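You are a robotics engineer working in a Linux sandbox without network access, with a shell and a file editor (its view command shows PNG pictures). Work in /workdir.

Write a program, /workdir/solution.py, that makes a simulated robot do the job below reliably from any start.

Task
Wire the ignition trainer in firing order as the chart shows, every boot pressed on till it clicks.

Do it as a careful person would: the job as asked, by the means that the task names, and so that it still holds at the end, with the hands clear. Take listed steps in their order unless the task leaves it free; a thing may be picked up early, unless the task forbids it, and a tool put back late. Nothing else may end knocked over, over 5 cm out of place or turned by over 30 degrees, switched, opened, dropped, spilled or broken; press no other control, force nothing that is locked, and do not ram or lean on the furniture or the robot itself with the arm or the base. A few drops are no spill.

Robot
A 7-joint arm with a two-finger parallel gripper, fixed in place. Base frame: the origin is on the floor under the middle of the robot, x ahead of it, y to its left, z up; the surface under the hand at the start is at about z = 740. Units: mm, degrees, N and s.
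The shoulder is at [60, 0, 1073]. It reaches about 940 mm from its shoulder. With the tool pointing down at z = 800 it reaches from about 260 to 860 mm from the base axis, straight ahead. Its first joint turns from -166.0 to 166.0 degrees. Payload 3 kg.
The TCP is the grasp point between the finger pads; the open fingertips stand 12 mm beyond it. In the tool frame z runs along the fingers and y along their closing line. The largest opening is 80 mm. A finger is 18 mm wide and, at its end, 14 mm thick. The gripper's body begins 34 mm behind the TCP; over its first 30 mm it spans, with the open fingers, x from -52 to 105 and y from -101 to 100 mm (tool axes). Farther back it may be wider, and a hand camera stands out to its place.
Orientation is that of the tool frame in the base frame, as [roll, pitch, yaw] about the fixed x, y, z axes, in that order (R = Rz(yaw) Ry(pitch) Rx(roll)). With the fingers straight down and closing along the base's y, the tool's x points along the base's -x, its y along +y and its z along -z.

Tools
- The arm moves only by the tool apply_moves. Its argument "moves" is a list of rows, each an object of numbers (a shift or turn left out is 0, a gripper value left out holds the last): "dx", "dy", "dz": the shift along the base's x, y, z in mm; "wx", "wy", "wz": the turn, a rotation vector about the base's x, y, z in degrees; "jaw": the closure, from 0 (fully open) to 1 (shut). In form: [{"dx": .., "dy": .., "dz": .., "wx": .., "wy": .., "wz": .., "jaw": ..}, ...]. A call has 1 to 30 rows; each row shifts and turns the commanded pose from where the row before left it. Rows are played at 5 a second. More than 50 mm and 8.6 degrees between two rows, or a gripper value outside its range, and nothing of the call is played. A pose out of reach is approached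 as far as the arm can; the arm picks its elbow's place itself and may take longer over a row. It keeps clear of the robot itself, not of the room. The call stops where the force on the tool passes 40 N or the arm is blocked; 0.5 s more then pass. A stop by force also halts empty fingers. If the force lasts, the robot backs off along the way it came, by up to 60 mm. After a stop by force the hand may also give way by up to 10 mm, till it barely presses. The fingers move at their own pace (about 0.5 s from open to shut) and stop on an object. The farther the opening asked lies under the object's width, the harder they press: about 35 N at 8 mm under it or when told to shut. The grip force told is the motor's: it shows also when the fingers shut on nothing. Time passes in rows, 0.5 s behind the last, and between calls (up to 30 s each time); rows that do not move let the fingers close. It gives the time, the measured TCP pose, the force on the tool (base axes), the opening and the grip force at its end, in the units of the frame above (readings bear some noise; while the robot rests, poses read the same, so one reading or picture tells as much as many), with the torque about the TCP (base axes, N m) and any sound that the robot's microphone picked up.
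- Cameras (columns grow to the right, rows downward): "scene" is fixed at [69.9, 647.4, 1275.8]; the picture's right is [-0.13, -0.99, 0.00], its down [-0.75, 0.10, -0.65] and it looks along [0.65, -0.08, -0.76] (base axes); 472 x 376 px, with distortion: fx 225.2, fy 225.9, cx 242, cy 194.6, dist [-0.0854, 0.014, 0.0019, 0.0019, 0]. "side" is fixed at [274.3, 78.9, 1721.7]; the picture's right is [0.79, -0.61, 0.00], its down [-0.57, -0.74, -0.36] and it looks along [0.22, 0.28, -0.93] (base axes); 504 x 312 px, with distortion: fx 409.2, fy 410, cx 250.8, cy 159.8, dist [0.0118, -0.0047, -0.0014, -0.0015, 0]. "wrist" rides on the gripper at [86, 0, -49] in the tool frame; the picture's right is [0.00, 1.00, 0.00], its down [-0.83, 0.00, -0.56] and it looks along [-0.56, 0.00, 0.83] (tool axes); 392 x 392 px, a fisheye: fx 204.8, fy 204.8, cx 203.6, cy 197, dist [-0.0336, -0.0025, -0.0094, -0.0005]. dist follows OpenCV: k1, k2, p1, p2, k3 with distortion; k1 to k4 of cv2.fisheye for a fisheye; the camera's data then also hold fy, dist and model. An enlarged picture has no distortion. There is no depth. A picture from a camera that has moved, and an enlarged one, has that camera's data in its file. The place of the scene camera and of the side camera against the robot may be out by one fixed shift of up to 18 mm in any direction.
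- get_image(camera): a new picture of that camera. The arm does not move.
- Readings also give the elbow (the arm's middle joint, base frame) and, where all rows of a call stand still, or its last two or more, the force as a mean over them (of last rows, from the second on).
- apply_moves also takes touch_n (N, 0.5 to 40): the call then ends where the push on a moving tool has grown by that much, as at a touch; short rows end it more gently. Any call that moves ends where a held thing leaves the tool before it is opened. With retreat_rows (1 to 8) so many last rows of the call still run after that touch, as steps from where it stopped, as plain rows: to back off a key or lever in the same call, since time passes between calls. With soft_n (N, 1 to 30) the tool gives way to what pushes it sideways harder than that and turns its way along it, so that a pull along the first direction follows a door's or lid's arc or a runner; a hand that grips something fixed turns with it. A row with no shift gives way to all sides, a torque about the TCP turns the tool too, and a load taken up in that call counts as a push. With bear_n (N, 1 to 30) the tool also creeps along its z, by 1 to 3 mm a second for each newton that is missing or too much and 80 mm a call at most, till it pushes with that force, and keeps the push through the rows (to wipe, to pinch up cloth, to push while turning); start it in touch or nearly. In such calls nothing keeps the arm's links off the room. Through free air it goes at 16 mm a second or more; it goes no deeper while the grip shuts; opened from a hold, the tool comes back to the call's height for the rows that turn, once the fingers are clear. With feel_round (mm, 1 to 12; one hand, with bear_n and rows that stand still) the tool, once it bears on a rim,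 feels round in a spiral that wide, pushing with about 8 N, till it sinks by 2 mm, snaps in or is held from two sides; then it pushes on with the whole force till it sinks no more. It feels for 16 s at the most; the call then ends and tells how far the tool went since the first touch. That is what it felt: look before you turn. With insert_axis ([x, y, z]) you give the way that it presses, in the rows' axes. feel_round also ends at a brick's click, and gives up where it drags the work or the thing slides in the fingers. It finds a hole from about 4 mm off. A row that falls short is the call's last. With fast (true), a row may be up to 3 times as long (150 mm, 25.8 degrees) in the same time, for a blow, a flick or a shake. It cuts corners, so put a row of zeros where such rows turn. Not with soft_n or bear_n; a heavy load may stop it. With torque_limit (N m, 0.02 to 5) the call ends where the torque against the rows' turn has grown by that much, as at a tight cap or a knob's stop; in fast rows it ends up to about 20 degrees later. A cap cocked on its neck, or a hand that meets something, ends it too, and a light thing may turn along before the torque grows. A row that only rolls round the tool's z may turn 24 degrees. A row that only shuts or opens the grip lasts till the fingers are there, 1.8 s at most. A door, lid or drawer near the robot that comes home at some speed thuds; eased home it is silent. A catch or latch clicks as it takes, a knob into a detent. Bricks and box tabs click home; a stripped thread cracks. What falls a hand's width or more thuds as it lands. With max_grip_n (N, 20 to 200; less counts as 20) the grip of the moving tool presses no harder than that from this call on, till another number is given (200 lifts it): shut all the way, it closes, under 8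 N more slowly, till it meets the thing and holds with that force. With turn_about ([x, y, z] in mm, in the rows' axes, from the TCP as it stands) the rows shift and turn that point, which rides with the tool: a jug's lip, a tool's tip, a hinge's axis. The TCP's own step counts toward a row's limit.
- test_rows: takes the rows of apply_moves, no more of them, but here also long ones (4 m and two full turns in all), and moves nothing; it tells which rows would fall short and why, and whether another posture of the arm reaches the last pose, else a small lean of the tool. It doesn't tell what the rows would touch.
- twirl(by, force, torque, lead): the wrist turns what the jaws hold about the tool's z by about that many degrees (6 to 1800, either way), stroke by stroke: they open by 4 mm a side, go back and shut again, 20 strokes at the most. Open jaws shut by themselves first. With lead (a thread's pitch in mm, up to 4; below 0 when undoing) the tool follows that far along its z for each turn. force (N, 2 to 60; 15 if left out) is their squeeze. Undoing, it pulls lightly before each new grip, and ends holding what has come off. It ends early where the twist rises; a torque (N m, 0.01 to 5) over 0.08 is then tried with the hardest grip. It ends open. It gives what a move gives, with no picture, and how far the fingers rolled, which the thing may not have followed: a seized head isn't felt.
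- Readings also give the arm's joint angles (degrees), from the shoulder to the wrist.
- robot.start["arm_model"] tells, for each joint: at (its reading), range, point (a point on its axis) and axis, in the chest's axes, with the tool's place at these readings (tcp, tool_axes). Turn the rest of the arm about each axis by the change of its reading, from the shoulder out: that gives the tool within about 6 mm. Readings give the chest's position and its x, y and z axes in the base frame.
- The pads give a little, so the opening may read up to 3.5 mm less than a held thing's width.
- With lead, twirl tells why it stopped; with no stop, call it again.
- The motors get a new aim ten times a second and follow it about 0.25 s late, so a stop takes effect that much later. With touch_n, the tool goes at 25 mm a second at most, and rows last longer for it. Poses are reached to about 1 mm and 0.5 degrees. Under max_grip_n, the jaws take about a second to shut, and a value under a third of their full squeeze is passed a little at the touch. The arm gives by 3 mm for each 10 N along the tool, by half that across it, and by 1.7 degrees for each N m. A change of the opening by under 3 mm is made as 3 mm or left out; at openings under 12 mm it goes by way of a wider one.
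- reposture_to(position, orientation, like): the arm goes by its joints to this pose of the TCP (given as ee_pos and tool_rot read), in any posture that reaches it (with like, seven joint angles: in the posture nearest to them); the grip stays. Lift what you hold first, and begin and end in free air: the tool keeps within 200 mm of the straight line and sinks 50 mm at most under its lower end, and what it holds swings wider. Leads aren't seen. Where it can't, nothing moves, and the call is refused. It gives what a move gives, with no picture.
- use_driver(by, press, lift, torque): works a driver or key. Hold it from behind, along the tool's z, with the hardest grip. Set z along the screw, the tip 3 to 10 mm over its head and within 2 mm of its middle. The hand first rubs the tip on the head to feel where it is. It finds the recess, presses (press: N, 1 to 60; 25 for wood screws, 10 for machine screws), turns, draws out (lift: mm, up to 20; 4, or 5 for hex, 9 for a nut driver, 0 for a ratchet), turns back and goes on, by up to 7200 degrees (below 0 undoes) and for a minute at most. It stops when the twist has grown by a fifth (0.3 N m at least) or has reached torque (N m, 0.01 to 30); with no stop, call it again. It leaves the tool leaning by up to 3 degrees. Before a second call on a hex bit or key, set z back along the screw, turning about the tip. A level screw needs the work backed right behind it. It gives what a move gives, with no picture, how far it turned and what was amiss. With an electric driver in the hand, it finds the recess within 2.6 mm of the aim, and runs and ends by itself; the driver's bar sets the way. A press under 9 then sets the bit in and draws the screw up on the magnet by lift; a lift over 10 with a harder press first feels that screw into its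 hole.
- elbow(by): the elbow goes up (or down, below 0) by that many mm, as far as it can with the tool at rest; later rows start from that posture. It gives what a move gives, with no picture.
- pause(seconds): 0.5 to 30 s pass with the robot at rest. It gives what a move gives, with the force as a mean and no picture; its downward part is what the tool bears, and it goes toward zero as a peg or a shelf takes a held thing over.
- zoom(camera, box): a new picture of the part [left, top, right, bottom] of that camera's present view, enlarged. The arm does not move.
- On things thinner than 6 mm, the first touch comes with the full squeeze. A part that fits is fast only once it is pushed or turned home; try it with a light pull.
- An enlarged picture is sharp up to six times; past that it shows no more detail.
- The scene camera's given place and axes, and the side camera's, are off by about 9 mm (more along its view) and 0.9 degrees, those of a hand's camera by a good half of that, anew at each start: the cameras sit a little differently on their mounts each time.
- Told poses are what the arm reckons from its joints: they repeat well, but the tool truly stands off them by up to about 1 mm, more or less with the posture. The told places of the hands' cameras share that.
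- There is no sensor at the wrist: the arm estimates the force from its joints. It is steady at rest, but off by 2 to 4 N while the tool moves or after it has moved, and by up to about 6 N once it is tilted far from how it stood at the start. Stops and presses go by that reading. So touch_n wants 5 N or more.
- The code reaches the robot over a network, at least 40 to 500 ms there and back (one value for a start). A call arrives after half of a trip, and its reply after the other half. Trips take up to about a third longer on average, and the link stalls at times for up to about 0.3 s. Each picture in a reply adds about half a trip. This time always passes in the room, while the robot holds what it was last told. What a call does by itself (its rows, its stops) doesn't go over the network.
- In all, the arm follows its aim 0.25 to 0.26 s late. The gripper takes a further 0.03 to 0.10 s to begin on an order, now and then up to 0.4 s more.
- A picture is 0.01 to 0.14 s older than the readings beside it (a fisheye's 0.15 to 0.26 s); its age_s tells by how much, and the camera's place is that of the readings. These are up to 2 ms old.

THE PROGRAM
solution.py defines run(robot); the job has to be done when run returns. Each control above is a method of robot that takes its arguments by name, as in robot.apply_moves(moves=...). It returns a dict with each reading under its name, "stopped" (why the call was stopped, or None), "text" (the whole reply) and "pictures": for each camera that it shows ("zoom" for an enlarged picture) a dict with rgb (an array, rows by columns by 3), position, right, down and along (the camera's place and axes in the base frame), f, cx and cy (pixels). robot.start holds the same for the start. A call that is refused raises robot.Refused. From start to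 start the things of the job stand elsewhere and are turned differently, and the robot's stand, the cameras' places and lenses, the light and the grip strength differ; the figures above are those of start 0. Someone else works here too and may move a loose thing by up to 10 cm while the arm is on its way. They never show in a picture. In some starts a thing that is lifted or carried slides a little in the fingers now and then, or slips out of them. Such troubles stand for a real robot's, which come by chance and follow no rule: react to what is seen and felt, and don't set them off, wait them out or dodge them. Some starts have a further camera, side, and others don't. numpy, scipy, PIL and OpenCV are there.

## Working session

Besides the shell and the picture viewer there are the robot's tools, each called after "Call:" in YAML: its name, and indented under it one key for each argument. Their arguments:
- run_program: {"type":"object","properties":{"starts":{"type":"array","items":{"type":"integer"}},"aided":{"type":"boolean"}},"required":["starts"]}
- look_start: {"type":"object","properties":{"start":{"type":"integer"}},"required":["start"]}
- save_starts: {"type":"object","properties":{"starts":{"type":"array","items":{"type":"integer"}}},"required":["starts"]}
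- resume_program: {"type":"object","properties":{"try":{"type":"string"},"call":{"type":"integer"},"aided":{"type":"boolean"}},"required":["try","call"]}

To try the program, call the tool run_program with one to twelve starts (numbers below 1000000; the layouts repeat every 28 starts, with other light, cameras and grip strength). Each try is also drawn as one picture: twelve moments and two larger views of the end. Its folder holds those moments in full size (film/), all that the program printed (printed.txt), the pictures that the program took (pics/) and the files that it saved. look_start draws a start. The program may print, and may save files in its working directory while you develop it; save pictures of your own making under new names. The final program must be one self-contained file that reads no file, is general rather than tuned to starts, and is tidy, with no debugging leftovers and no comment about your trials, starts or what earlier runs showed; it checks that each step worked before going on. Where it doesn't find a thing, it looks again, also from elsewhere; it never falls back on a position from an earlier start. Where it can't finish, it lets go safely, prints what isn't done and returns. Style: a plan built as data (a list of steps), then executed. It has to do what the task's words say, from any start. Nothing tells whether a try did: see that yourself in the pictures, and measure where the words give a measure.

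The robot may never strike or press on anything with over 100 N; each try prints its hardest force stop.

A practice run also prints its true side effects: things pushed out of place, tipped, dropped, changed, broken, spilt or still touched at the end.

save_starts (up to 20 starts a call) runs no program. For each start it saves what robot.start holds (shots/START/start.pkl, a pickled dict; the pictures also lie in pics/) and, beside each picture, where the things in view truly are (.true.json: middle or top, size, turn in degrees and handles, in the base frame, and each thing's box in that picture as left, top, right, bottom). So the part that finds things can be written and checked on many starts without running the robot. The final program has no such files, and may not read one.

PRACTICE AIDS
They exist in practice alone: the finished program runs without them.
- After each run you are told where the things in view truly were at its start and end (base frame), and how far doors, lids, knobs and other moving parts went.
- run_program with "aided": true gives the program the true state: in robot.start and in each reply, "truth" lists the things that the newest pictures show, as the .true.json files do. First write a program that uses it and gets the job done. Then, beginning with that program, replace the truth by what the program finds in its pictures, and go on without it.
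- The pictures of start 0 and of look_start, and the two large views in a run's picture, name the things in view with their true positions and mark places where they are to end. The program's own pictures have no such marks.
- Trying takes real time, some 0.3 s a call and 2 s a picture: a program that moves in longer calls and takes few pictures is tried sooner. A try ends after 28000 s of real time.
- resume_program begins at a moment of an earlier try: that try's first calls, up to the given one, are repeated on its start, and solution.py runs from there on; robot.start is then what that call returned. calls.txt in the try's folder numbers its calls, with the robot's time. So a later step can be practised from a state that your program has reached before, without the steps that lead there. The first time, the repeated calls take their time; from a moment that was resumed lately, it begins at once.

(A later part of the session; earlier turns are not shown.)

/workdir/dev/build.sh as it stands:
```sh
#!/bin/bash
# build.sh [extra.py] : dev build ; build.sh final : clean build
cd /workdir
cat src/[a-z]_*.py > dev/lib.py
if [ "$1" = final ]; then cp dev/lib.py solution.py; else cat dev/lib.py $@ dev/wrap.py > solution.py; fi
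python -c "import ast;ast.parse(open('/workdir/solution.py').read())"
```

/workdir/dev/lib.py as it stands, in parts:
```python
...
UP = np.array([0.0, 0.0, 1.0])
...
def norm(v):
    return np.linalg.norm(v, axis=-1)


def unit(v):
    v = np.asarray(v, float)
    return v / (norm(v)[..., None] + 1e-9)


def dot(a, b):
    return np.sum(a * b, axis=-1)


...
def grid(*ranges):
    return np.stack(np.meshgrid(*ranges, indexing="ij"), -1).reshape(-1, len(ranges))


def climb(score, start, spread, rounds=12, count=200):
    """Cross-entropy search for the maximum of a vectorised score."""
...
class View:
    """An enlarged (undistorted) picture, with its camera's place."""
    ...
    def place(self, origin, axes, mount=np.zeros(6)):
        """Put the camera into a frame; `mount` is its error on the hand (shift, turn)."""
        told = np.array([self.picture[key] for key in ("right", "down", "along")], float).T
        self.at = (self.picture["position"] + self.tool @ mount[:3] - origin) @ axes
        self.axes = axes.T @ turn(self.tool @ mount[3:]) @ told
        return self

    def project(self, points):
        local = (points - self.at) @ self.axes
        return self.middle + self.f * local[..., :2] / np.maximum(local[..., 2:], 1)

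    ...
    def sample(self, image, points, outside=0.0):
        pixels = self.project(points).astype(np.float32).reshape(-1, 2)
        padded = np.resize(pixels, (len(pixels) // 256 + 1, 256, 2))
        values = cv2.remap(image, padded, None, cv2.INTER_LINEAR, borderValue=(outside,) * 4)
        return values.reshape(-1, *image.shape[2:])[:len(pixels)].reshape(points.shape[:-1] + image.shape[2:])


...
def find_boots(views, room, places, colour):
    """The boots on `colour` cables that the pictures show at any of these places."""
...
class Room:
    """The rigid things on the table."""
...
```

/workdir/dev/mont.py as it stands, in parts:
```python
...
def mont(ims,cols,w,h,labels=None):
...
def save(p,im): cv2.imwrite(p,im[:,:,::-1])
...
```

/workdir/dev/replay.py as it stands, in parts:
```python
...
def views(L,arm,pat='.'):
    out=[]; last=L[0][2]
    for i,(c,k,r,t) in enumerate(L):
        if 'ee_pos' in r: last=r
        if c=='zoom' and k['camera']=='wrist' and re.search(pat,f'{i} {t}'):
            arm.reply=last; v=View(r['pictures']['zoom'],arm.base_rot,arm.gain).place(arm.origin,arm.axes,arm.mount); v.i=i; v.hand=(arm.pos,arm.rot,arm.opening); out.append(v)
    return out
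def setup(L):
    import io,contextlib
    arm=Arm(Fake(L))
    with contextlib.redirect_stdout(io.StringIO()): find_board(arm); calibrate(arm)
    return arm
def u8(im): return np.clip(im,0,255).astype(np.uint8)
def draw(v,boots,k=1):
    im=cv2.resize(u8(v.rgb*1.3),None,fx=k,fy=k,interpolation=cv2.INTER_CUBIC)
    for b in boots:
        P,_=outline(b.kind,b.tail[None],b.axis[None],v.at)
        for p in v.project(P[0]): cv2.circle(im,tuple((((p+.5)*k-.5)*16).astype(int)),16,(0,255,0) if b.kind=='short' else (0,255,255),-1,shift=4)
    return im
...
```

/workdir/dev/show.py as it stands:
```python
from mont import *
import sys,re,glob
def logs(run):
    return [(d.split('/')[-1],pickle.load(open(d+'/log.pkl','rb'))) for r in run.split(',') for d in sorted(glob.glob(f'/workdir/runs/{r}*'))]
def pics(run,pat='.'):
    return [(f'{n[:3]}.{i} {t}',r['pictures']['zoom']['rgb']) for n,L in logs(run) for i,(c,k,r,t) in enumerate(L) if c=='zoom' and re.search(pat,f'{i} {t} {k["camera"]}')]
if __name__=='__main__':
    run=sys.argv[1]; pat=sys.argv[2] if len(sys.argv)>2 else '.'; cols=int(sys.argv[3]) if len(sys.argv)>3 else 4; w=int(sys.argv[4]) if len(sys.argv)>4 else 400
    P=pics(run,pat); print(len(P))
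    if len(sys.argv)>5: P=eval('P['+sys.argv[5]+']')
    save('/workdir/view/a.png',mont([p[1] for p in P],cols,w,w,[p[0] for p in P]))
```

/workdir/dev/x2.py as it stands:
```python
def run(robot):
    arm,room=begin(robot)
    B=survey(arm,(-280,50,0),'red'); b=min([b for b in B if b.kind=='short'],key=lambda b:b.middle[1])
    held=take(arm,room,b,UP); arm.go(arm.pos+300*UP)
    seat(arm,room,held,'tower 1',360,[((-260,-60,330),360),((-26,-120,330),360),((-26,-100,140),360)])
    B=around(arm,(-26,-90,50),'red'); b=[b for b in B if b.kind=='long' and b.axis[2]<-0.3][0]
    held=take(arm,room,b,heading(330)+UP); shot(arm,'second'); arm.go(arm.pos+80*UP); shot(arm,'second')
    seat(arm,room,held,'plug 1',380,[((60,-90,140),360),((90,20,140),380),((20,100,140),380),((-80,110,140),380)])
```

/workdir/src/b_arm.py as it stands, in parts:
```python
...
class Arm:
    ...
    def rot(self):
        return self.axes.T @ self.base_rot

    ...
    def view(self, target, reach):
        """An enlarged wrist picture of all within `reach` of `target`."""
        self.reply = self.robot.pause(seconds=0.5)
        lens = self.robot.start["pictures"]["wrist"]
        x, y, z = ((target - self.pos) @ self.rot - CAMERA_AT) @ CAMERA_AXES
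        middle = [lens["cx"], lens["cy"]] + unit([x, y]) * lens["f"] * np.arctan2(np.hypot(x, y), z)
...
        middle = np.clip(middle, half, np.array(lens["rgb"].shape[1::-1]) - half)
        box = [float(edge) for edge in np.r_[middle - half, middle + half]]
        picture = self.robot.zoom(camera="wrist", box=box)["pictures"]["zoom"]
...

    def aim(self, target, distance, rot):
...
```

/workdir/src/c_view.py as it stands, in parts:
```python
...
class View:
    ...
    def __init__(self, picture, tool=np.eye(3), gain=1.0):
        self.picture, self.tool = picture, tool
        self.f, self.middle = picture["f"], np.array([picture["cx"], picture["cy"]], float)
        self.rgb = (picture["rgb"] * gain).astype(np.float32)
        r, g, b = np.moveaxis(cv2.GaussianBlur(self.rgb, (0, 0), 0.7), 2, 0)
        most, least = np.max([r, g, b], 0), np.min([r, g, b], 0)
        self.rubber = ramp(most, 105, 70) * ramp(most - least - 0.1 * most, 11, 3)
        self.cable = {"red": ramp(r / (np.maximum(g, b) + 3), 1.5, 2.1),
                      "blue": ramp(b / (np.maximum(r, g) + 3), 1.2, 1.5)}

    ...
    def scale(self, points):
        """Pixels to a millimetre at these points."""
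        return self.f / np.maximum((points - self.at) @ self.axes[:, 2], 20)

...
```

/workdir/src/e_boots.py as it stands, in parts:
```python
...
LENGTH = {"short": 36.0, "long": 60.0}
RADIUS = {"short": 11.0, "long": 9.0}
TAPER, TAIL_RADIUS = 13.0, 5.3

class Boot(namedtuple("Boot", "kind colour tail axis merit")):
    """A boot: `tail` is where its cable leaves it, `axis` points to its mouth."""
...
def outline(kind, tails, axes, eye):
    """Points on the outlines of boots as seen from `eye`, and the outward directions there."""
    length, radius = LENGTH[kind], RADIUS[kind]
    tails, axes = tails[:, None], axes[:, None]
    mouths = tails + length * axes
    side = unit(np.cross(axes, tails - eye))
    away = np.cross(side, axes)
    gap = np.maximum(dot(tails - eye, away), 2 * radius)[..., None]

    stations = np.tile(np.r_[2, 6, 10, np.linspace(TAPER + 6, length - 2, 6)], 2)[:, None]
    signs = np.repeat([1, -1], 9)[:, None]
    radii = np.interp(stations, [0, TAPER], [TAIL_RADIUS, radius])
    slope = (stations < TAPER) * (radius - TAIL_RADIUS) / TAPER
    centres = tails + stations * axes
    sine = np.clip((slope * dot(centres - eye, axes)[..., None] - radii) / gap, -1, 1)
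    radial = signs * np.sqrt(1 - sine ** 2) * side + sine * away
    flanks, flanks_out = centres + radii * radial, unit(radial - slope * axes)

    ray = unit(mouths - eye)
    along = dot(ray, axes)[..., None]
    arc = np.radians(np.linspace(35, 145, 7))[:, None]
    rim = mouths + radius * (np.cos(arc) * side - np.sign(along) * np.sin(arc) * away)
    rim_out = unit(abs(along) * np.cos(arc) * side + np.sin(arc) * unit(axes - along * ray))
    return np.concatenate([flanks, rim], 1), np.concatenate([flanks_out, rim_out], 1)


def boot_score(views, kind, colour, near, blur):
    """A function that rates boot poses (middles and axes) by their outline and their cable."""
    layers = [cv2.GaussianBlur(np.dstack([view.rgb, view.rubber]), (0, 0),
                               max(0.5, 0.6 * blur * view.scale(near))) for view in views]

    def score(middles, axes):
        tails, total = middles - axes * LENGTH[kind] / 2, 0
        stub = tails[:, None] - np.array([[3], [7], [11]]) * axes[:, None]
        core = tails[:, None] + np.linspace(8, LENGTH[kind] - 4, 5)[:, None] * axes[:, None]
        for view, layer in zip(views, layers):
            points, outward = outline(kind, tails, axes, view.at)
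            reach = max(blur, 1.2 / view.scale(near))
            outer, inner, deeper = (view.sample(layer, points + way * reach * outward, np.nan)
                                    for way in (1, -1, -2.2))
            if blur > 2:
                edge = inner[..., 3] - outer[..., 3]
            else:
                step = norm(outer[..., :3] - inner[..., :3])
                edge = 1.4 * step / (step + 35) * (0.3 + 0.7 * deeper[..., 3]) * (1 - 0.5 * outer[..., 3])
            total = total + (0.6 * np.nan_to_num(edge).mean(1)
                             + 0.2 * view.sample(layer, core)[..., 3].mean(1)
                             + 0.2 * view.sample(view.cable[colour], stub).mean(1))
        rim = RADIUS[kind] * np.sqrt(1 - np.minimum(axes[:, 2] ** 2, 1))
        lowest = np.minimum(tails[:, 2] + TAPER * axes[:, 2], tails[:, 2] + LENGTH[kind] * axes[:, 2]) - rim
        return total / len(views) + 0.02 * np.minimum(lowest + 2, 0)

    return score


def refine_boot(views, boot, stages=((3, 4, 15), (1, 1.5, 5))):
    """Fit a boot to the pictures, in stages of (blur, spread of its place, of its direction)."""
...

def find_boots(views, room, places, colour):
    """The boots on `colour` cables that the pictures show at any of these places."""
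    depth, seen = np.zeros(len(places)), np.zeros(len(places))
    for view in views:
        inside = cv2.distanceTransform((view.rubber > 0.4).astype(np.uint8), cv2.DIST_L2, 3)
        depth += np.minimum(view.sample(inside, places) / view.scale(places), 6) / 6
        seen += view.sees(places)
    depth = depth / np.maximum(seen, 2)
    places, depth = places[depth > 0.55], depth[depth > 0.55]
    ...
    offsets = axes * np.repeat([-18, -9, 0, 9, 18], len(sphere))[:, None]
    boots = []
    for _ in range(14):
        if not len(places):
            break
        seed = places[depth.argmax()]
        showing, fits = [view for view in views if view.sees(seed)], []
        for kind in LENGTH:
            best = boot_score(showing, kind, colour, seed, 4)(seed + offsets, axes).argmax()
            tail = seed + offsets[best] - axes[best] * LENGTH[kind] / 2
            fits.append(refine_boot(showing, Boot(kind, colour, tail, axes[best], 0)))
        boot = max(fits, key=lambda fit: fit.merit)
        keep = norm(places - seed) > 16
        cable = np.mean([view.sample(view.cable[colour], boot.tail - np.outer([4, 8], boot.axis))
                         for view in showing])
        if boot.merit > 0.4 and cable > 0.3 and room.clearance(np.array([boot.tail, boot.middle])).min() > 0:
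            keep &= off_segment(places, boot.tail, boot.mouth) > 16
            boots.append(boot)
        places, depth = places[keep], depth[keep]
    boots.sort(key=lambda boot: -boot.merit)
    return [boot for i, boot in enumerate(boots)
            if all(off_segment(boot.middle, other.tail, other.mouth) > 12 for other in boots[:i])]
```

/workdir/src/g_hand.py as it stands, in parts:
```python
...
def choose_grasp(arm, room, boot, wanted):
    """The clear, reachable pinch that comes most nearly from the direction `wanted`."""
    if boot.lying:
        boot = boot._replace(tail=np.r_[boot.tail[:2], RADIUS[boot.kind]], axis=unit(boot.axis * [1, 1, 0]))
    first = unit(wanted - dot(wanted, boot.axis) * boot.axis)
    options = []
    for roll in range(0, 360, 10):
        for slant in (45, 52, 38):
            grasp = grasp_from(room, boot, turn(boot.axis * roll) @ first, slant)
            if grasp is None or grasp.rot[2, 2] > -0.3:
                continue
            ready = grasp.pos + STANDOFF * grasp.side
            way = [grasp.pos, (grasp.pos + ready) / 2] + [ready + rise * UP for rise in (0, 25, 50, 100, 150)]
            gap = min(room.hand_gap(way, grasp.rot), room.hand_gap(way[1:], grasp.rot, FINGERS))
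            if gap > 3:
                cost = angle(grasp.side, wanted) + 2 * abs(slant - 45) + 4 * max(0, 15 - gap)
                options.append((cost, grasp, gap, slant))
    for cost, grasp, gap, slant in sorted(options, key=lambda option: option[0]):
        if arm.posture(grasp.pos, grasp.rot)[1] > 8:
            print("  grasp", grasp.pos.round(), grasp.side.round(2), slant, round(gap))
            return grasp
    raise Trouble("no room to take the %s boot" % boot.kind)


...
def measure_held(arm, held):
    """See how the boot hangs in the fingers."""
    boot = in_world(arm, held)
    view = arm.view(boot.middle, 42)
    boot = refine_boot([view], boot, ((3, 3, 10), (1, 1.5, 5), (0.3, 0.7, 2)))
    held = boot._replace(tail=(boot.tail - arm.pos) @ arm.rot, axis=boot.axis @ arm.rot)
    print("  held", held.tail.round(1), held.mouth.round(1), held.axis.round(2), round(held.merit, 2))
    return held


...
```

```bash
cd /workdir/dev; cat > t1.py <<'E'
from replay import *
room=Room(None); ims=[]
n,L=logs('018')[0]; arm=setup(L); V=views(L,arm)[-4:]
around=np.arange(-45,46,3.)
for W in (V[:2],V[2:]):
    B=find_boots(W,room,np.array([-258,-2,10])+grid(around,around,around),'red'); print(B)
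    ims+=[draw(v,B) for v in W]; ims+=[u8(np.dstack([v.rubber,v.cable['red'],v.rubber])*255) for v in W[:1]]
save('/workdir/view/a.png',mont(ims,3,392,392))
E
python t1.py
```

```text
[Boot(kind='short', colour='red', tail=array([-274.32,   -8.34,    6.53]), axis=array([0.93, 0.32, 0.18]), merit=np.float64(0.835962176322937)), Boot(kind='short', colour='red', tail=array([-320.25,  -24.64,    5.87]), axis=array([0.94, 0.2 , 0.28]), merit=np.float64(0.6114920377731323))]
[Boot(kind='short', colour='red', tail=array([-274.45,   -8.23,    3.98]), axis=array([0.89, 0.3 , 0.33]), merit=np.float64(0.8052383521898316)), Boot(kind='short', colour='red', tail=array([-318.43,  -25.47,    5.22]), axis=array([0.91, 0.31, 0.26]), merit=np.float64(0.614264726638794))]
```

View /workdir/view/a.png

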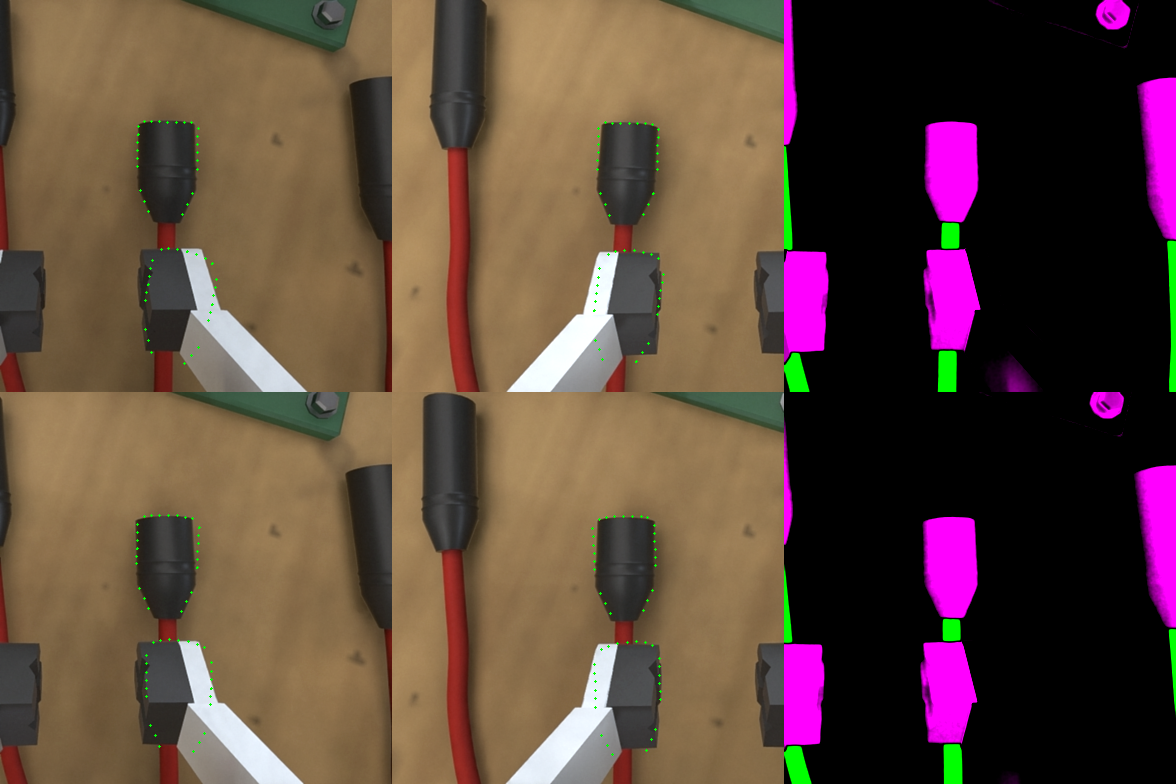

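```bash
cd /workdir/dev; cat > t1.py <<'E'
from replay import *
room=Room(None); ims=[]
def prof(v,tail,axis,L):
    side=unit(np.cross(axis,tail-v.at)); s=np.arange(-3,L+4,.1); r=np.arange(-15,15,.05)
    P=tail+s[:,None,None]*axis+r[None,:,None]*side
    im=v.sample(v.rgb,P); g=im[...,0]; out=[]
    for k in range(0,len(s),10):
        row=g[k-2:k+3].mean(0) if k>2 else g[k]; d=np.gradient(cv2.GaussianBlur(row[None],(0,0),3)[0]); n=len(r)//2
        out.append((round(s[k]),round((r[n+d[n:].argmax()]-r[d[:n].argmin()])/2,2),round((r[n+d[n:].argmax()]+r[d[:n].argmin()])/2,1)))
    c=g[:,250:350].mean(1); d=np.gradient(c); print('ends',s[d[:100].argmin()],s[-100+d[-100:].argmax()])
    print(' '.join(f'{a}:{b}' for a,b,c in out)); print([float(c) for a,b,c in out][5::8])
    ims.append(u8(cv2.resize(im,None,fx=.5,fy=1)*1.6))
n,L=logs('018')[0]; arm=setup(L); V=views(L,arm)[-4:]
for v in V[:2]: prof(v,np.array([-275,-8.4,11]),unit([.945,.33,0]),36)
n,L=logs('014_start15')[0]; arm=setup(L)
save('/workdir/view/a.png',mont(ims,3,392,430))
E
python t1.py
```

```text
ends -0.799999999999998 36.80000000000003
-3:5.93 -2:3.18 -1:3.25 0:5.05 1:5.48 2:6.03 3:6.45 4:6.95 5:7.48 6:7.93 7:8.38 8:8.95 9:9.35 10:9.83 11:10.35 12:10.48 13:10.5 14:10.5 15:10.78 16:10.58 17:10.45 18:10.48 19:10.8 20:10.6 21:10.48 22:10.48 23:10.45 24:10.48 25:10.48 26:10.5 27:10.5 28:10.5 29:10.53 30:10.53 31:10.53 32:10.55 33:10.55 34:10.58 35:10.55 36:9.65 37:4.48 38:9.63 39:5.08
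[0.2, 0.1, 0.1, 0.1, -0.0]
ends -0.9999999999999982 36.900000000000034
-3:3.23 -2:3.23 -1:3.23 0:5.05 1:5.48 2:5.98 3:6.53 4:7.0 5:7.4 6:7.93 7:8.38 8:8.88 9:9.35 10:9.78 11:10.33 12:10.43 13:10.43 14:10.48 15:10.7 16:10.55 17:10.43 18:10.48 19:10.7 20:10.6 21:10.35 22:10.43 23:10.48 24:10.48 25:10.4 26:10.43 27:10.43 28:10.45 29:10.53 30:10.45 31:10.48 32:10.5 33:10.6 34:10.55 35:10.53 36:9.88 37:3.83 38:4.93 39:4.23
[-0.2, -0.1, -0.2, -0.2, -0.4]
```

```bash
cd /workdir/src; python - <<'E'
s=open('e_boots.py').read()
s=s.replace('''RADIUS = {"short": 11.0, "long": 9.0}
TAPER, TAIL_RADIUS = 13.0, 5.3''','''RADIUS = {"short": 10.5, "long": 8.5}
TAPER, TAIL_RADIUS = 11.3, 5.0''')
s=s.replace("np.r_[2, 6, 10, np.linspace(TAPER + 6, length - 2, 6)]","np.r_[2, 5.5, 9, 13, np.linspace(22, length - 2, 5)]")
open('e_boots.py','w').write(s)
s=open('g_hand.py').read()
s=s.replace("np.r_[boot.tail[:2], RADIUS[boot.kind]]","np.r_[boot.tail[:2], RADIUS[boot.kind] + 0.5]")
open('g_hand.py','w').write(s)
s=open('b_arm.py').read()
s=s.replace('''        return View(picture, self.base_rot, self.gain).place(self.origin, self.axes, self.mount)
''','''        return self.as_view(picture)

    def as_view(self, picture):
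        view = View(picture, self.base_rot, self.gain).place(self.origin, self.axes, self.mount)
        for way in (-1, 1):
            pad = grid([-10, 10], way * (self.opening / 2 + np.array([-1, 15])), [-22, 13])
            hull = cv2.convexHull(view.project(self.pos + pad @ self.rot.T).astype(np.int32))
            cv2.fillConvexPoly(view.rubber, hull, 0)
        return view
''')
open('b_arm.py','w').write(s)
E
cd ../dev; sed -i "s/v=View(r\['pictures'\]\['zoom'\],arm.base_rot,arm.gain).place(arm.origin,arm.axes,arm.mount)/v=arm.as_view(r['pictures']['zoom'])/" replay.py; ./build.sh dev/xc.py dev/x2.py; cat > t1.py <<'E'
from replay import *
room=Room(None); ims=[]
n,L=logs('018')[0]; arm=setup(L); V=views(L,arm)[-4:]
around=np.arange(-45,46,3.)
for W in (V[:2],V[2:]):
    B=find_boots(W,room,np.array([-258,-2,10])+grid(around,around,around),'red'); print(B)
    print(refine_boot(W,B[0],((.4,1,4),)))
E
python t1.py
```

```text
[Boot(kind='short', colour='red', tail=array([-274.29,   -8.29,    6.79]), axis=array([0.94, 0.32, 0.15]), merit=np.float64(0.8779399991035461))]
Boot(kind='short', colour='red', tail=array([-274.51,   -8.46,    6.94]), axis=array([0.93, 0.33, 0.13]), merit=np.float64(0.7080045938491821))
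[Boot(kind='short', colour='red', tail=array([-274.21,   -8.24,    4.5 ]), axis=array([0.9 , 0.31, 0.31]), merit=np.float64(0.8440304474608015))]
Boot(kind='short', colour='red', tail=array([-274.62,   -8.53,    3.57]), axis=array([0.87, 0.32, 0.37]), merit=np.float64(0.6600045749285646))
```

```bash
cd /workdir/src; python - <<'E'
s=open('e_boots.py').read()
a=s.index('def boot_score'); b=s.index('def find_boots')
s=s[:a]+'''def boot_score(views, boot):
    """A function that rates poses (middles, axes) of a boot by its dark shape and its cable."""
    length, blur = LENGTH[boot.kind], 3.0
    layers = [cv2.GaussianBlur(view.rubber, (0, 0), 0.6 * blur * view.scale(boot.middle)) for view in views]

    def score(middles, axes):
        tails, total = middles - axes * length / 2, 0
        stub = tails[:, None] - np.array([[3], [7], [11]]) * axes[:, None]
        core = tails[:, None] + np.linspace(8, length - 4, 5)[:, None] * axes[:, None]
        for view, layer in zip(views, layers):
            points, outward = outline(boot.kind, tails, axes, view.at)
            inner, outer = (view.sample(layer, points + way * outward, np.nan) for way in (-blur, blur))
            total = total + (0.6 * np.nan_to_num(inner - outer).mean(1)
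                             + 0.2 * view.sample(layer, core).mean(1)
                             + 0.2 * view.sample(view.cable[boot.colour], stub).mean(1))
        rim = RADIUS[boot.kind] * np.sqrt(1 - np.minimum(axes[:, 2] ** 2, 1))
        lowest = tails[:, 2] + np.minimum(TAPER * axes[:, 2], length * axes[:, 2]) - rim
        return total / len(views) + 0.02 * np.minimum(lowest + 2, 0)

    return score


def nudged(boot, changes):
    """Middles and axes of a boot after changes of (shift, two tilts in radians)."""
    across = np.linalg.svd(boot.axis[None])[2][1:]
    return boot.middle + changes[:, :3], unit(boot.axis + changes[:, 3:] @ across)


def changed(boot, change, merit):
    (middle,), (axis,) = nudged(boot, change[None])
    return boot._replace(tail=middle - axis * LENGTH[boot.kind] / 2, axis=axis, merit=merit)


def match_shape(views, boot):
    """Move a boot onto the dark shape near it."""
    score = boot_score(views, boot)
    return changed(boot, *climb(lambda x: score(*nudged(boot, x)), np.zeros(5), [4, 4, 4, 0.25, 0.25]))


def edges_near(view, boot, reach):
    """For each outline point the best edge within `reach`: its pixel, normal and strength."""
    (points,), (outward,) = outline(boot.kind, boot.tail[None], boot.axis[None], view.at)
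    pixel = 1 / view.scale(boot.middle)
    offsets = np.linspace(-1, 1, 41) * max(reach, 1.5 * pixel)

    def along(image, extra):
        return view.sample(image, points[:, None] + (offsets[:, None] + extra) * outward[:, None], np.nan)

    step = norm(along(view.smooth, pixel) - along(view.smooth, -pixel))
    sides = (0.2 + 0.8 * along(view.rubber, -3 * pixel)) * (1 - 0.5 * along(view.rubber, 3 * pixel))
    strength = np.nan_to_num(step / (step + 20) * sides)
    found = points + offsets[strength.argmax(1), None] * outward
    return view.project(found), unit(view.project(found + outward) - view.project(found)), strength.max(1)


def match_edges(views, boot, leeway=(10, 0.5)):
    """Lay a boot's outline on the edges in the pictures; `leeway` is for its place and tilt."""
    change, length = np.zeros(5), LENGTH[boot.kind]
    for reach in (3.5, 2.5, 1.5, 1.0, 0.6):
        edges = [edges_near(view, changed(boot, change, 0), reach) for view in views]

        def misses(x):
            middles, axes = nudged(boot, x[None])
            errors = [x / np.repeat(leeway, (3, 2))]
            for view, (pixels, normals, strengths) in zip(views, edges):
                points = outline(boot.kind, middles - axes * length / 2, axes, view.at)[0][0]
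                errors.append(1.5 * strengths * dot(view.project(points) - pixels, normals))
            return np.concatenate(errors)

        change = least_squares(misses, change, loss="soft_l1", x_scale=[1, 1, 1, 0.05, 0.05], max_nfev=12).x
    return changed(boot, change, np.mean([strengths for _, _, strengths in edges]))


'''+s[b:]
s=s.replace('''            best = boot_score(showing, kind, colour, seed, 4)(seed + offsets, axes).argmax()
            tail = seed + offsets[best] - axes[best] * LENGTH[kind] / 2
            fits.append(refine_boot(showing, Boot(kind, colour, tail, axes[best], 0)))
''','''            best = boot_score(showing, Boot(kind, colour, seed, UP, 0))(seed + offsets, axes).argmax()
            tail = seed + offsets[best] - axes[best] * LENGTH[kind] / 2
            fits.append(match_edges(showing, match_shape(showing, Boot(kind, colour, tail, axes[best], 0))))
''')
s=s.replace("boot.merit > 0.4 and","boot.merit > 0.25 and")
open('e_boots.py','w').write(s)
s=open('c_view.py').read()
s=s.replace('''        r, g, b = np.moveaxis(cv2.GaussianBlur(self.rgb, (0, 0), 0.7), 2, 0)
''','''        self.smooth = cv2.GaussianBlur(self.rgb, (0, 0), 0.7)
        r, g, b = np.moveaxis(self.smooth, 2, 0)
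''')
open('c_view.py','w').write(s)
s=open('g_hand.py').read()
s=s.replace("refine_boot([view], boot, ((3, 3, 10), (1, 1.5, 5), (0.3, 0.7, 2)))","match_edges([view], match_shape([view], boot))")
open('g_hand.py','w').write(s)
E
cd ../dev; ./build.sh dev/xc.py dev/x2.py; sed -i '$d' t1.py; cat >> t1.py <<'E'
import time
for n,L in logs('014,016'):
    arm=setup(L)
    V=views(L,arm,'tab') or views(L,arm)[-2:]; T=[(t['name'][:-5],(np.array(t['centre'])-arm.origin)@arm.axes) for t in tr(n)]
    for W,xs in ((V[:2],np.arange(-450,-180,4.)),(V[3:],np.arange(140,400,4.))):
        if not W: continue
        t0=time.time(); B=find_boots(W,room,grid(xs,np.arange(-200,320,4.),[10.]),'red')
        for b in B:
            k,t=min(T,key=lambda t:norm(b.middle-t[1])); print(b.kind,'' if k==b.kind else 'WRONG',b.axis[2].round(2),round(b.merit,2),(b.middle-t).round(1),end=' | ')
        print(round(time.time()-t0,1))
E
python t1.py
```

```text
[Boot(kind='short', colour='red', tail=array([-275.38,   -8.62,    8.7 ]), axis=array([0.95, 0.32, 0.03]), merit=np.float32(0.5811594))]
[Boot(kind='short', colour='red', tail=array([-275.34,   -8.53,    8.42]), axis=array([0.95, 0.32, 0.03]), merit=np.float32(0.5783495))]
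long  0.05 0.66 [-1.  -3.   0.1] | long  0.03 0.65 [ 0.7 -2.1 -2.6] | short  0.08 0.64 [ 1.6 -1.9 -3.9] | short  0.02 0.64 [-0.2 -2.5 -2.4] | 1.1
long  0.02 0.64 [-0.2 -0.2 -2.3] | short  -0.31 0.63 [-0.2  0.6 -4.3] | long  0.12 0.63 [-2.6 -1.6 -2.2] | 1.4
long  0.02 0.76 [-0.2  0.6  1.3] | short  0.08 0.74 [0.8 1.2 1.3] | short  0.05 0.73 [0.3 1.6 1. ] | long  0.02 0.73 [-0.1  1.1  1.3] | 1.2
long  -0.03 0.73 [ 0.8 -0.1  0.2] | long  0.04 0.73 [0.5 0.1 1.8] | short  -0.05 0.71 [ 0.9 -0.2 -0.4] | short  -0.02 0.69 [ 1.  -0.5  0.3] | 1.3
long  0.01 0.7 [ 0.5 -0.3  1.5] | long  -0.05 0.65 [ 0.6 -0.6  1.5] | short  0.0 0.64 [ 0.6 -0.3  1.3] | short  -0.21 0.62 [ 0.1  0.5 -1.5] | 1.6
short  0.26 0.72 [ 1.6  0.1 -0.7] | short  0.02 0.71 [ 0.2 -0.8  0.9] | long  0.04 0.71 [ 1.2 -1.   1.3] | long  0.0 0.7 [0.4 0.1 1.5] | 1.6
long  -0.04 0.73 [-0.3  0.8 -0.9] | short  0.05 0.71 [ 0.2  0.1 -0.6] | short  -0.04 0.71 [ 0.4  1.6 -1.6] | long  0.02 0.71 [ 0.8 -0.9  0.4] | 1.0
short  0.11 0.73 [ 1.2  1.8 -2.5] | short  -0.38 0.71 [ 2.   0.5 -5.2] | long  0.12 0.69 [ 1.7  1.1 -2.6] | 1.6
long  -0.01 0.71 [-1.  -0.2  0.2] | short  -0.08 0.71 [-1.  -0.3 -0.7] | long  0.05 0.68 [-1.4 -0.6 -0.3] | short  -0.06 0.67 [-1.  -0.9 -0.6] | 1.1
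```

```bash
cd /workdir; ls; ls runs | tail -5; wc -l src/*.py dev/*.py; cat src/a_head.py src/b_arm.py src/c_view.py
```

```text
dev
pics
runs
shots
solution.py
src
start0
view
014_start20
015_start0
016_start0
017_start0
018_start0
   107 src/a_head.py
   155 src/b_arm.py
    65 src/c_view.py
   131 src/d_trainer.py
   162 src/e_boots.py
    49 src/f_room.py
   137 src/g_hand.py
    22 dev/ba0.py
    41 dev/ba1.py
    14 dev/ba2.py
    97 dev/base.py
   129 dev/exp.py
    14 dev/ik0.py
   806 dev/lib.py
    10 dev/m2.py
    20 dev/mont.py
    39 dev/replay.py
    11 dev/show.py
    14 dev/t0.py
    16 dev/t1.py
    11 dev/t2.py
     6 dev/tail.py
    18 dev/wrap.py
     9 dev/x1.py
     8 dev/x2.py
    49 dev/xc.py
  2140 total
"""Wire the ignition trainer.

All lengths are mm and all angles degrees. Once the trainer is found, everything is in
its frame: origin on the table under the middle of the cap, x along the row of plugs
(1 to 4), y from the cap toward the plugs, z up.
"""
from collections import namedtuple

import cv2
import numpy as np
from scipy.optimize import least_squares
from scipy.spatial.transform import Rotation

UP = np.array([0.0, 0.0, 1.0])
TOOL_DOWN = np.diag([1.0, -1.0, -1.0])
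TABLE_HEIGHT = 740.0

# Tops of the posts. Tower 1 has the white ring; 1-3-4-2 runs clockwise from it.
POSTS = {
    "tower 1": (-26, -26, 96.7), "tower 3": (-26, 26, 96.7),
    "tower 4": (26, 26, 96.7), "tower 2": (26, -26, 96.7),
    "middle tower": (0, 0, 108.5),
    "plug 1": (-125, 115, 94.5), "plug 2": (-55, 115, 94.5),
    "plug 3": (15, 115, 94.5), "plug 4": (85, 115, 94.5),
}
POSTS = {name: np.array(top, float) for name, top in POSTS.items()}
TOWERS = np.array([top for name, top in POSTS.items() if "tower" in name])
CHART_WIDTH, CHART_HEIGHT, CHART_SLOPE = 420.0, 265.0, 2.08
COIL = np.array([-125.0, 10.0, 114.0])


class Trouble(Exception):
    """A step did not work; it may be tried again."""


# ---------------------------------------------------------------- geometry

def norm(v):
    return np.linalg.norm(v, axis=-1)


def unit(v):
    v = np.asarray(v, float)
    return v / (norm(v)[..., None] + 1e-9)


def dot(a, b):
    return np.sum(a * b, axis=-1)


def angle(a, b):
    return np.degrees(np.arccos(np.clip(dot(unit(a), unit(b)), -1, 1)))


def turn(vector):
    return Rotation.from_rotvec(vector, degrees=True).as_matrix()


def turn_vector(matrix):
    return Rotation.from_matrix(matrix).as_rotvec(degrees=True)


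def heading(azimuth):
    a = np.radians(azimuth)
    return np.stack([np.cos(a), np.sin(a), 0 * a], -1)


def azimuth_of(v):
    return np.degrees(np.arctan2(v[1], v[0]))


def wrap(degrees):
    return (degrees + 180) % 360 - 180


def swing(a, b):
    """The shortest turn from direction a to direction b, as a rotation vector."""
    return unit(np.cross(a, b)) * angle(a, b)


def tool_axes(azimuth, lean=0.0):
    """Fingers down, the camera toward `azimuth`, the hand leant that way by `lean`."""
    return turn(UP * azimuth) @ turn([0, lean, 0]) @ TOOL_DOWN


def off_segment(points, a, b):
    """Distances of points from the segment between a and b."""
    part = np.clip(dot(points - a, b - a) / dot(b - a, b - a), 0, 1)
    return norm(points - a - part[..., None] * (b - a))


def grid(*ranges):
    return np.stack(np.meshgrid(*ranges, indexing="ij"), -1).reshape(-1, len(ranges))


def climb(score, start, spread, rounds=12, count=200):
    """Cross-entropy search for the maximum of a vectorised score."""
    rng = np.random.default_rng(0)
    mean, cover = np.array(start, float), np.diag(np.square(spread, dtype=float))
    for _ in range(rounds):
        tries = rng.multivariate_normal(mean, cover, count, method="cholesky")
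        best = tries[np.argsort(-score(tries))[:count // 8]]
        cover = 0.2 * cover + 0.8 * (best - mean).T @ (best - mean) / len(best)
        mean = best.mean(0)
    return mean, score(mean[None])[0]


# ---------------------------------------------------------------- the robot

class Kinematics:
    """The arm's joints, in the base frame."""

    def __init__(self, start):
        model = start["arm_model"]
        self.zero = np.array(model["at"], float)
        self.low, self.high = np.array(model["range"], float).T
        self.points = np.array(model["point"]) + start["chest position"]
        self.axes = unit(model["axis"])
        self.tcp = np.array(model["tcp"]) + start["chest position"]
        self.tool = Rotation.from_euler("xyz", start["tool_rot"], degrees=True).as_matrix()

    def forward(self, joints):
        rot, shift, points, axes = np.eye(3), np.zeros(3), [], []
        turns = turn(self.axes * (joints - self.zero)[:, None])
        for point, axis, step in zip(self.points, self.axes, turns):
            points.append(rot @ point + shift)
            axes.append(rot @ axis)
            shift = shift + rot @ (point - step @ point)
            rot = rot @ step
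        return rot @ self.tcp + shift, rot @ self.tool, np.array(points), np.array(axes)

    def solve(self, pos, rot):
        """Joints for a pose with the elbow up, and the margin to their limits (< 0: no reach)."""
        bearing = azimuth_of(pos - self.points[0])
        twist = split_turn(rot)[1]
        joints = np.array([bearing, 20, 0, 110, 0, 50, wrap(bearing - twist - 135) - 45])
        for _ in range(40):
            here, tool, points, axes = self.forward(joints)
            error = np.r_[pos - here, 5.2 * turn_vector(rot @ tool.T)]
            if norm(error) < 1:
                return joints, min((joints - self.low).min(), (self.high - joints).min())
            jacobian = np.r_[np.cross(axes, here - points).T, 300 * axes.T] * [1, 1, 0.4, 1, 1, 1, 1]
            step = jacobian.T @ np.linalg.solve(jacobian @ jacobian.T + 50 * np.eye(6), error)
            step = np.degrees(step) * [1, 1, 0.4, 1, 1, 1, 1]
            joints = joints + step / max(1, np.abs(step).max() / 15)
        return joints, -90.0


def split_turn(rot):
    """Tool axes as a lean from straight down (a rotation vector) and an azimuth."""
    lean = swing(-UP, rot[:, 2])
    return lean, azimuth_of(turn(-lean) @ rot[:, 0])


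class Arm:
    """Moves and readings in the trainer's frame."""

    def __init__(self, robot):
        self.robot = robot
        self.kinematics = Kinematics(robot.start)
        self.origin, self.axes = UP * TABLE_HEIGHT, np.eye(3)
        self.mount, self.gain = np.zeros(6), np.ones(3)
        self.reply = robot.start

    @property
    def base_rot(self):
        return Rotation.from_euler("xyz", self.reply["tool_rot"], degrees=True).as_matrix()

    @property
    def pos(self):
        return (self.reply["ee_pos"] - self.origin) @ self.axes

    @property
    def rot(self):
        return self.axes.T @ self.base_rot

    @property
    def joints(self):
        return np.array(self.reply["joint angles"], float)

    @property
    def force(self):
        return np.array(self.reply.get("mean force", self.reply["ft_force"])) @ self.axes

    @property
    def opening(self):
        return self.reply["grip_width"]

    def posture(self, pos, rot):
        return self.kinematics.solve(self.origin + self.axes @ pos, self.axes @ rot)

    def row(self, shift, spin=(0, 0, 0)):
        values = np.r_[self.axes @ shift, self.axes @ spin]
        return dict(zip(("dx", "dy", "dz", "wx", "wy", "wz"), map(float, values)))

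    def rows(self, path, step):
        """Rows through a list of poses; the wrist turns the way that its last joint allows."""
        rows, pos, rot, joints = [], self.pos, self.rot, self.joints
        for goal, goal_rot in path:
            (lean, twist), (goal_lean, goal_twist) = split_turn(rot), split_turn(goal_rot)
            spin = wrap(goal_twist - twist)
            if abs(spin) > 20:
                goal_joints = self.posture(goal, goal_rot)[0]
                expected = (goal_joints - joints) @ [1, 0, 1, 0, 0, 0, -1]
                spin, joints = expected + wrap(spin - expected), goal_joints
            count = int(max(norm(goal - pos) / step, (abs(spin) + norm(goal_lean - lean)) / 8)) + 1
            for part in np.arange(1, count + 1) / count:
                ahead = turn(lean + part * (goal_lean - lean)) @ tool_axes(twist + part * spin)
                rows.append(self.row((goal - pos) / count, turn_vector(ahead @ rot.T)))
                rot = ahead
            pos = goal
        return rows

    def play(self, rows, **options):
        """Play rows; False if they were cut short."""
        for first in range(0, len(rows), 30):
            self.reply = self.robot.apply_moves(moves=rows[first:first + 30], **options)
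            if self.reply["stopped"]:
                return False
        return True

    def follow(self, path, step=40, **options):
        if not self.play(self.rows(path, step), **options):
            raise Trouble("the arm was stopped: %s" % self.reply["stopped"])
        if norm(self.pos - path[-1][0]) > 12:
            raise Trouble("the arm fell short")

    def go(self, pos, rot=None, step=40, **options):
        self.follow([(pos, self.rot if rot is None else rot)], step, **options)

    def open_to(self, width):
        self.play([{"jaw": 1 - width / 80}])

    def view(self, target, reach):
        """An enlarged wrist picture of all within `reach` of `target`."""
        self.reply = self.robot.pause(seconds=0.5)
        lens = self.robot.start["pictures"]["wrist"]
        x, y, z = ((target - self.pos) @ self.rot - CAMERA_AT) @ CAMERA_AXES
        middle = [lens["cx"], lens["cy"]] + unit([x, y]) * lens["f"] * np.arctan2(np.hypot(x, y), z)
        half = min(150, lens["f"] * np.arctan(reach / norm([x, y, z])))
        middle = np.clip(middle, half, np.array(lens["rgb"].shape[1::-1]) - half)
        box = [float(edge) for edge in np.r_[middle - half, middle + half]]
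        picture = self.robot.zoom(camera="wrist", box=box)["pictures"]["zoom"]
        return self.as_view(picture)

    def as_view(self, picture):
        view = View(picture, self.base_rot, self.gain).place(self.origin, self.axes, self.mount)
        for way in (-1, 1):
            pad = grid([-10, 10], way * (self.opening / 2 + np.array([-1, 15])), [-22, 13])
            hull = cv2.convexHull(view.project(self.pos + pad @ self.rot.T).astype(np.int32))
            cv2.fillConvexPoly(view.rubber, hull, 0)
        return view

    def aim(self, target, distance, rot):
        """The TCP that puts `target` in the middle of the wrist camera's view."""
        return target - rot @ (CAMERA_AT + distance * CAMERA_AXES[:, 2])


CAMERA_AT = np.array([86.0, 0.0, -49.0])
CAMERA_AXES = np.array([[0, 1, 0], [-0.8278, 0, -0.5611], [-0.5611, 0, 0.8278]]).T


# ---------------------------------------------------------------- pictures

def ramp(value, zero, one):
    return np.clip((value - zero) / (one - zero), 0, 1)


class View:
    """An enlarged (undistorted) picture, with its camera's place."""

    def __init__(self, picture, tool=np.eye(3), gain=1.0):
        self.picture, self.tool = picture, tool
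        self.f, self.middle = picture["f"], np.array([picture["cx"], picture["cy"]], float)
        self.rgb = (picture["rgb"] * gain).astype(np.float32)
        self.smooth = cv2.GaussianBlur(self.rgb, (0, 0), 0.7)
        r, g, b = np.moveaxis(self.smooth, 2, 0)
        most, least = np.max([r, g, b], 0), np.min([r, g, b], 0)
        self.rubber = ramp(most, 105, 70) * ramp(most - least - 0.1 * most, 11, 3)
        self.cable = {"red": ramp(r / (np.maximum(g, b) + 3), 1.5, 2.1),
                      "blue": ramp(b / (np.maximum(r, g) + 3), 1.2, 1.5)}

    def place(self, origin, axes, mount=np.zeros(6)):
        """Put the camera into a frame; `mount` is its error on the hand (shift, turn)."""
        told = np.array([self.picture[key] for key in ("right", "down", "along")], float).T
        self.at = (self.picture["position"] + self.tool @ mount[:3] - origin) @ axes
        self.axes = axes.T @ turn(self.tool @ mount[3:]) @ told
        return self

    def project(self, points):
        local = (points - self.at) @ self.axes
        return self.middle + self.f * local[..., :2] / np.maximum(local[..., 2:], 1)

    def rays(self, pixels):
        flat = (pixels - self.middle) / self.f
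        return np.concatenate([flat, np.ones_like(flat[..., :1])], -1) @ self.axes.T

    def on_level(self, pixels, height):
        rays = self.rays(pixels)
        return self.at + rays * ((height - self.at[2]) / np.minimum(rays[..., 2:], -1e-3))

    def sees(self, points):
        pixels = self.project(points)
        inside = np.all((pixels > 0) & (pixels < np.array(self.rubber.shape[::-1]) - 1), -1)
        return inside & ((points - self.at) @ self.axes[:, 2] > 20)

    def scale(self, points):
        """Pixels to a millimetre at these points."""
        return self.f / np.maximum((points - self.at) @ self.axes[:, 2], 20)

    def sample(self, image, points, outside=0.0):
        pixels = self.project(points).astype(np.float32).reshape(-1, 2)
        padded = np.resize(pixels, (len(pixels) // 256 + 1, 256, 2))
        values = cv2.remap(image, padded, None, cv2.INTER_LINEAR, borderValue=(outside,) * 4)
        return values.reshape(-1, *image.shape[2:])[:len(pixels)].reshape(points.shape[:-1] + image.shape[2:])


def is_green(rgb):
    r, g, b = np.moveaxis(cv2.blur(rgb, (3, 3)), 2, 0)
    return ((g > 1.16 * np.maximum(r, b)) & (g > 30)).astype(np.float32)


def is_reddish(rgb):
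    r, g, b = np.moveaxis(cv2.blur(rgb, (3, 3)), 2, 0)
    return ((r > 1.5 * g) & (r > 35)).astype(np.float32)
```

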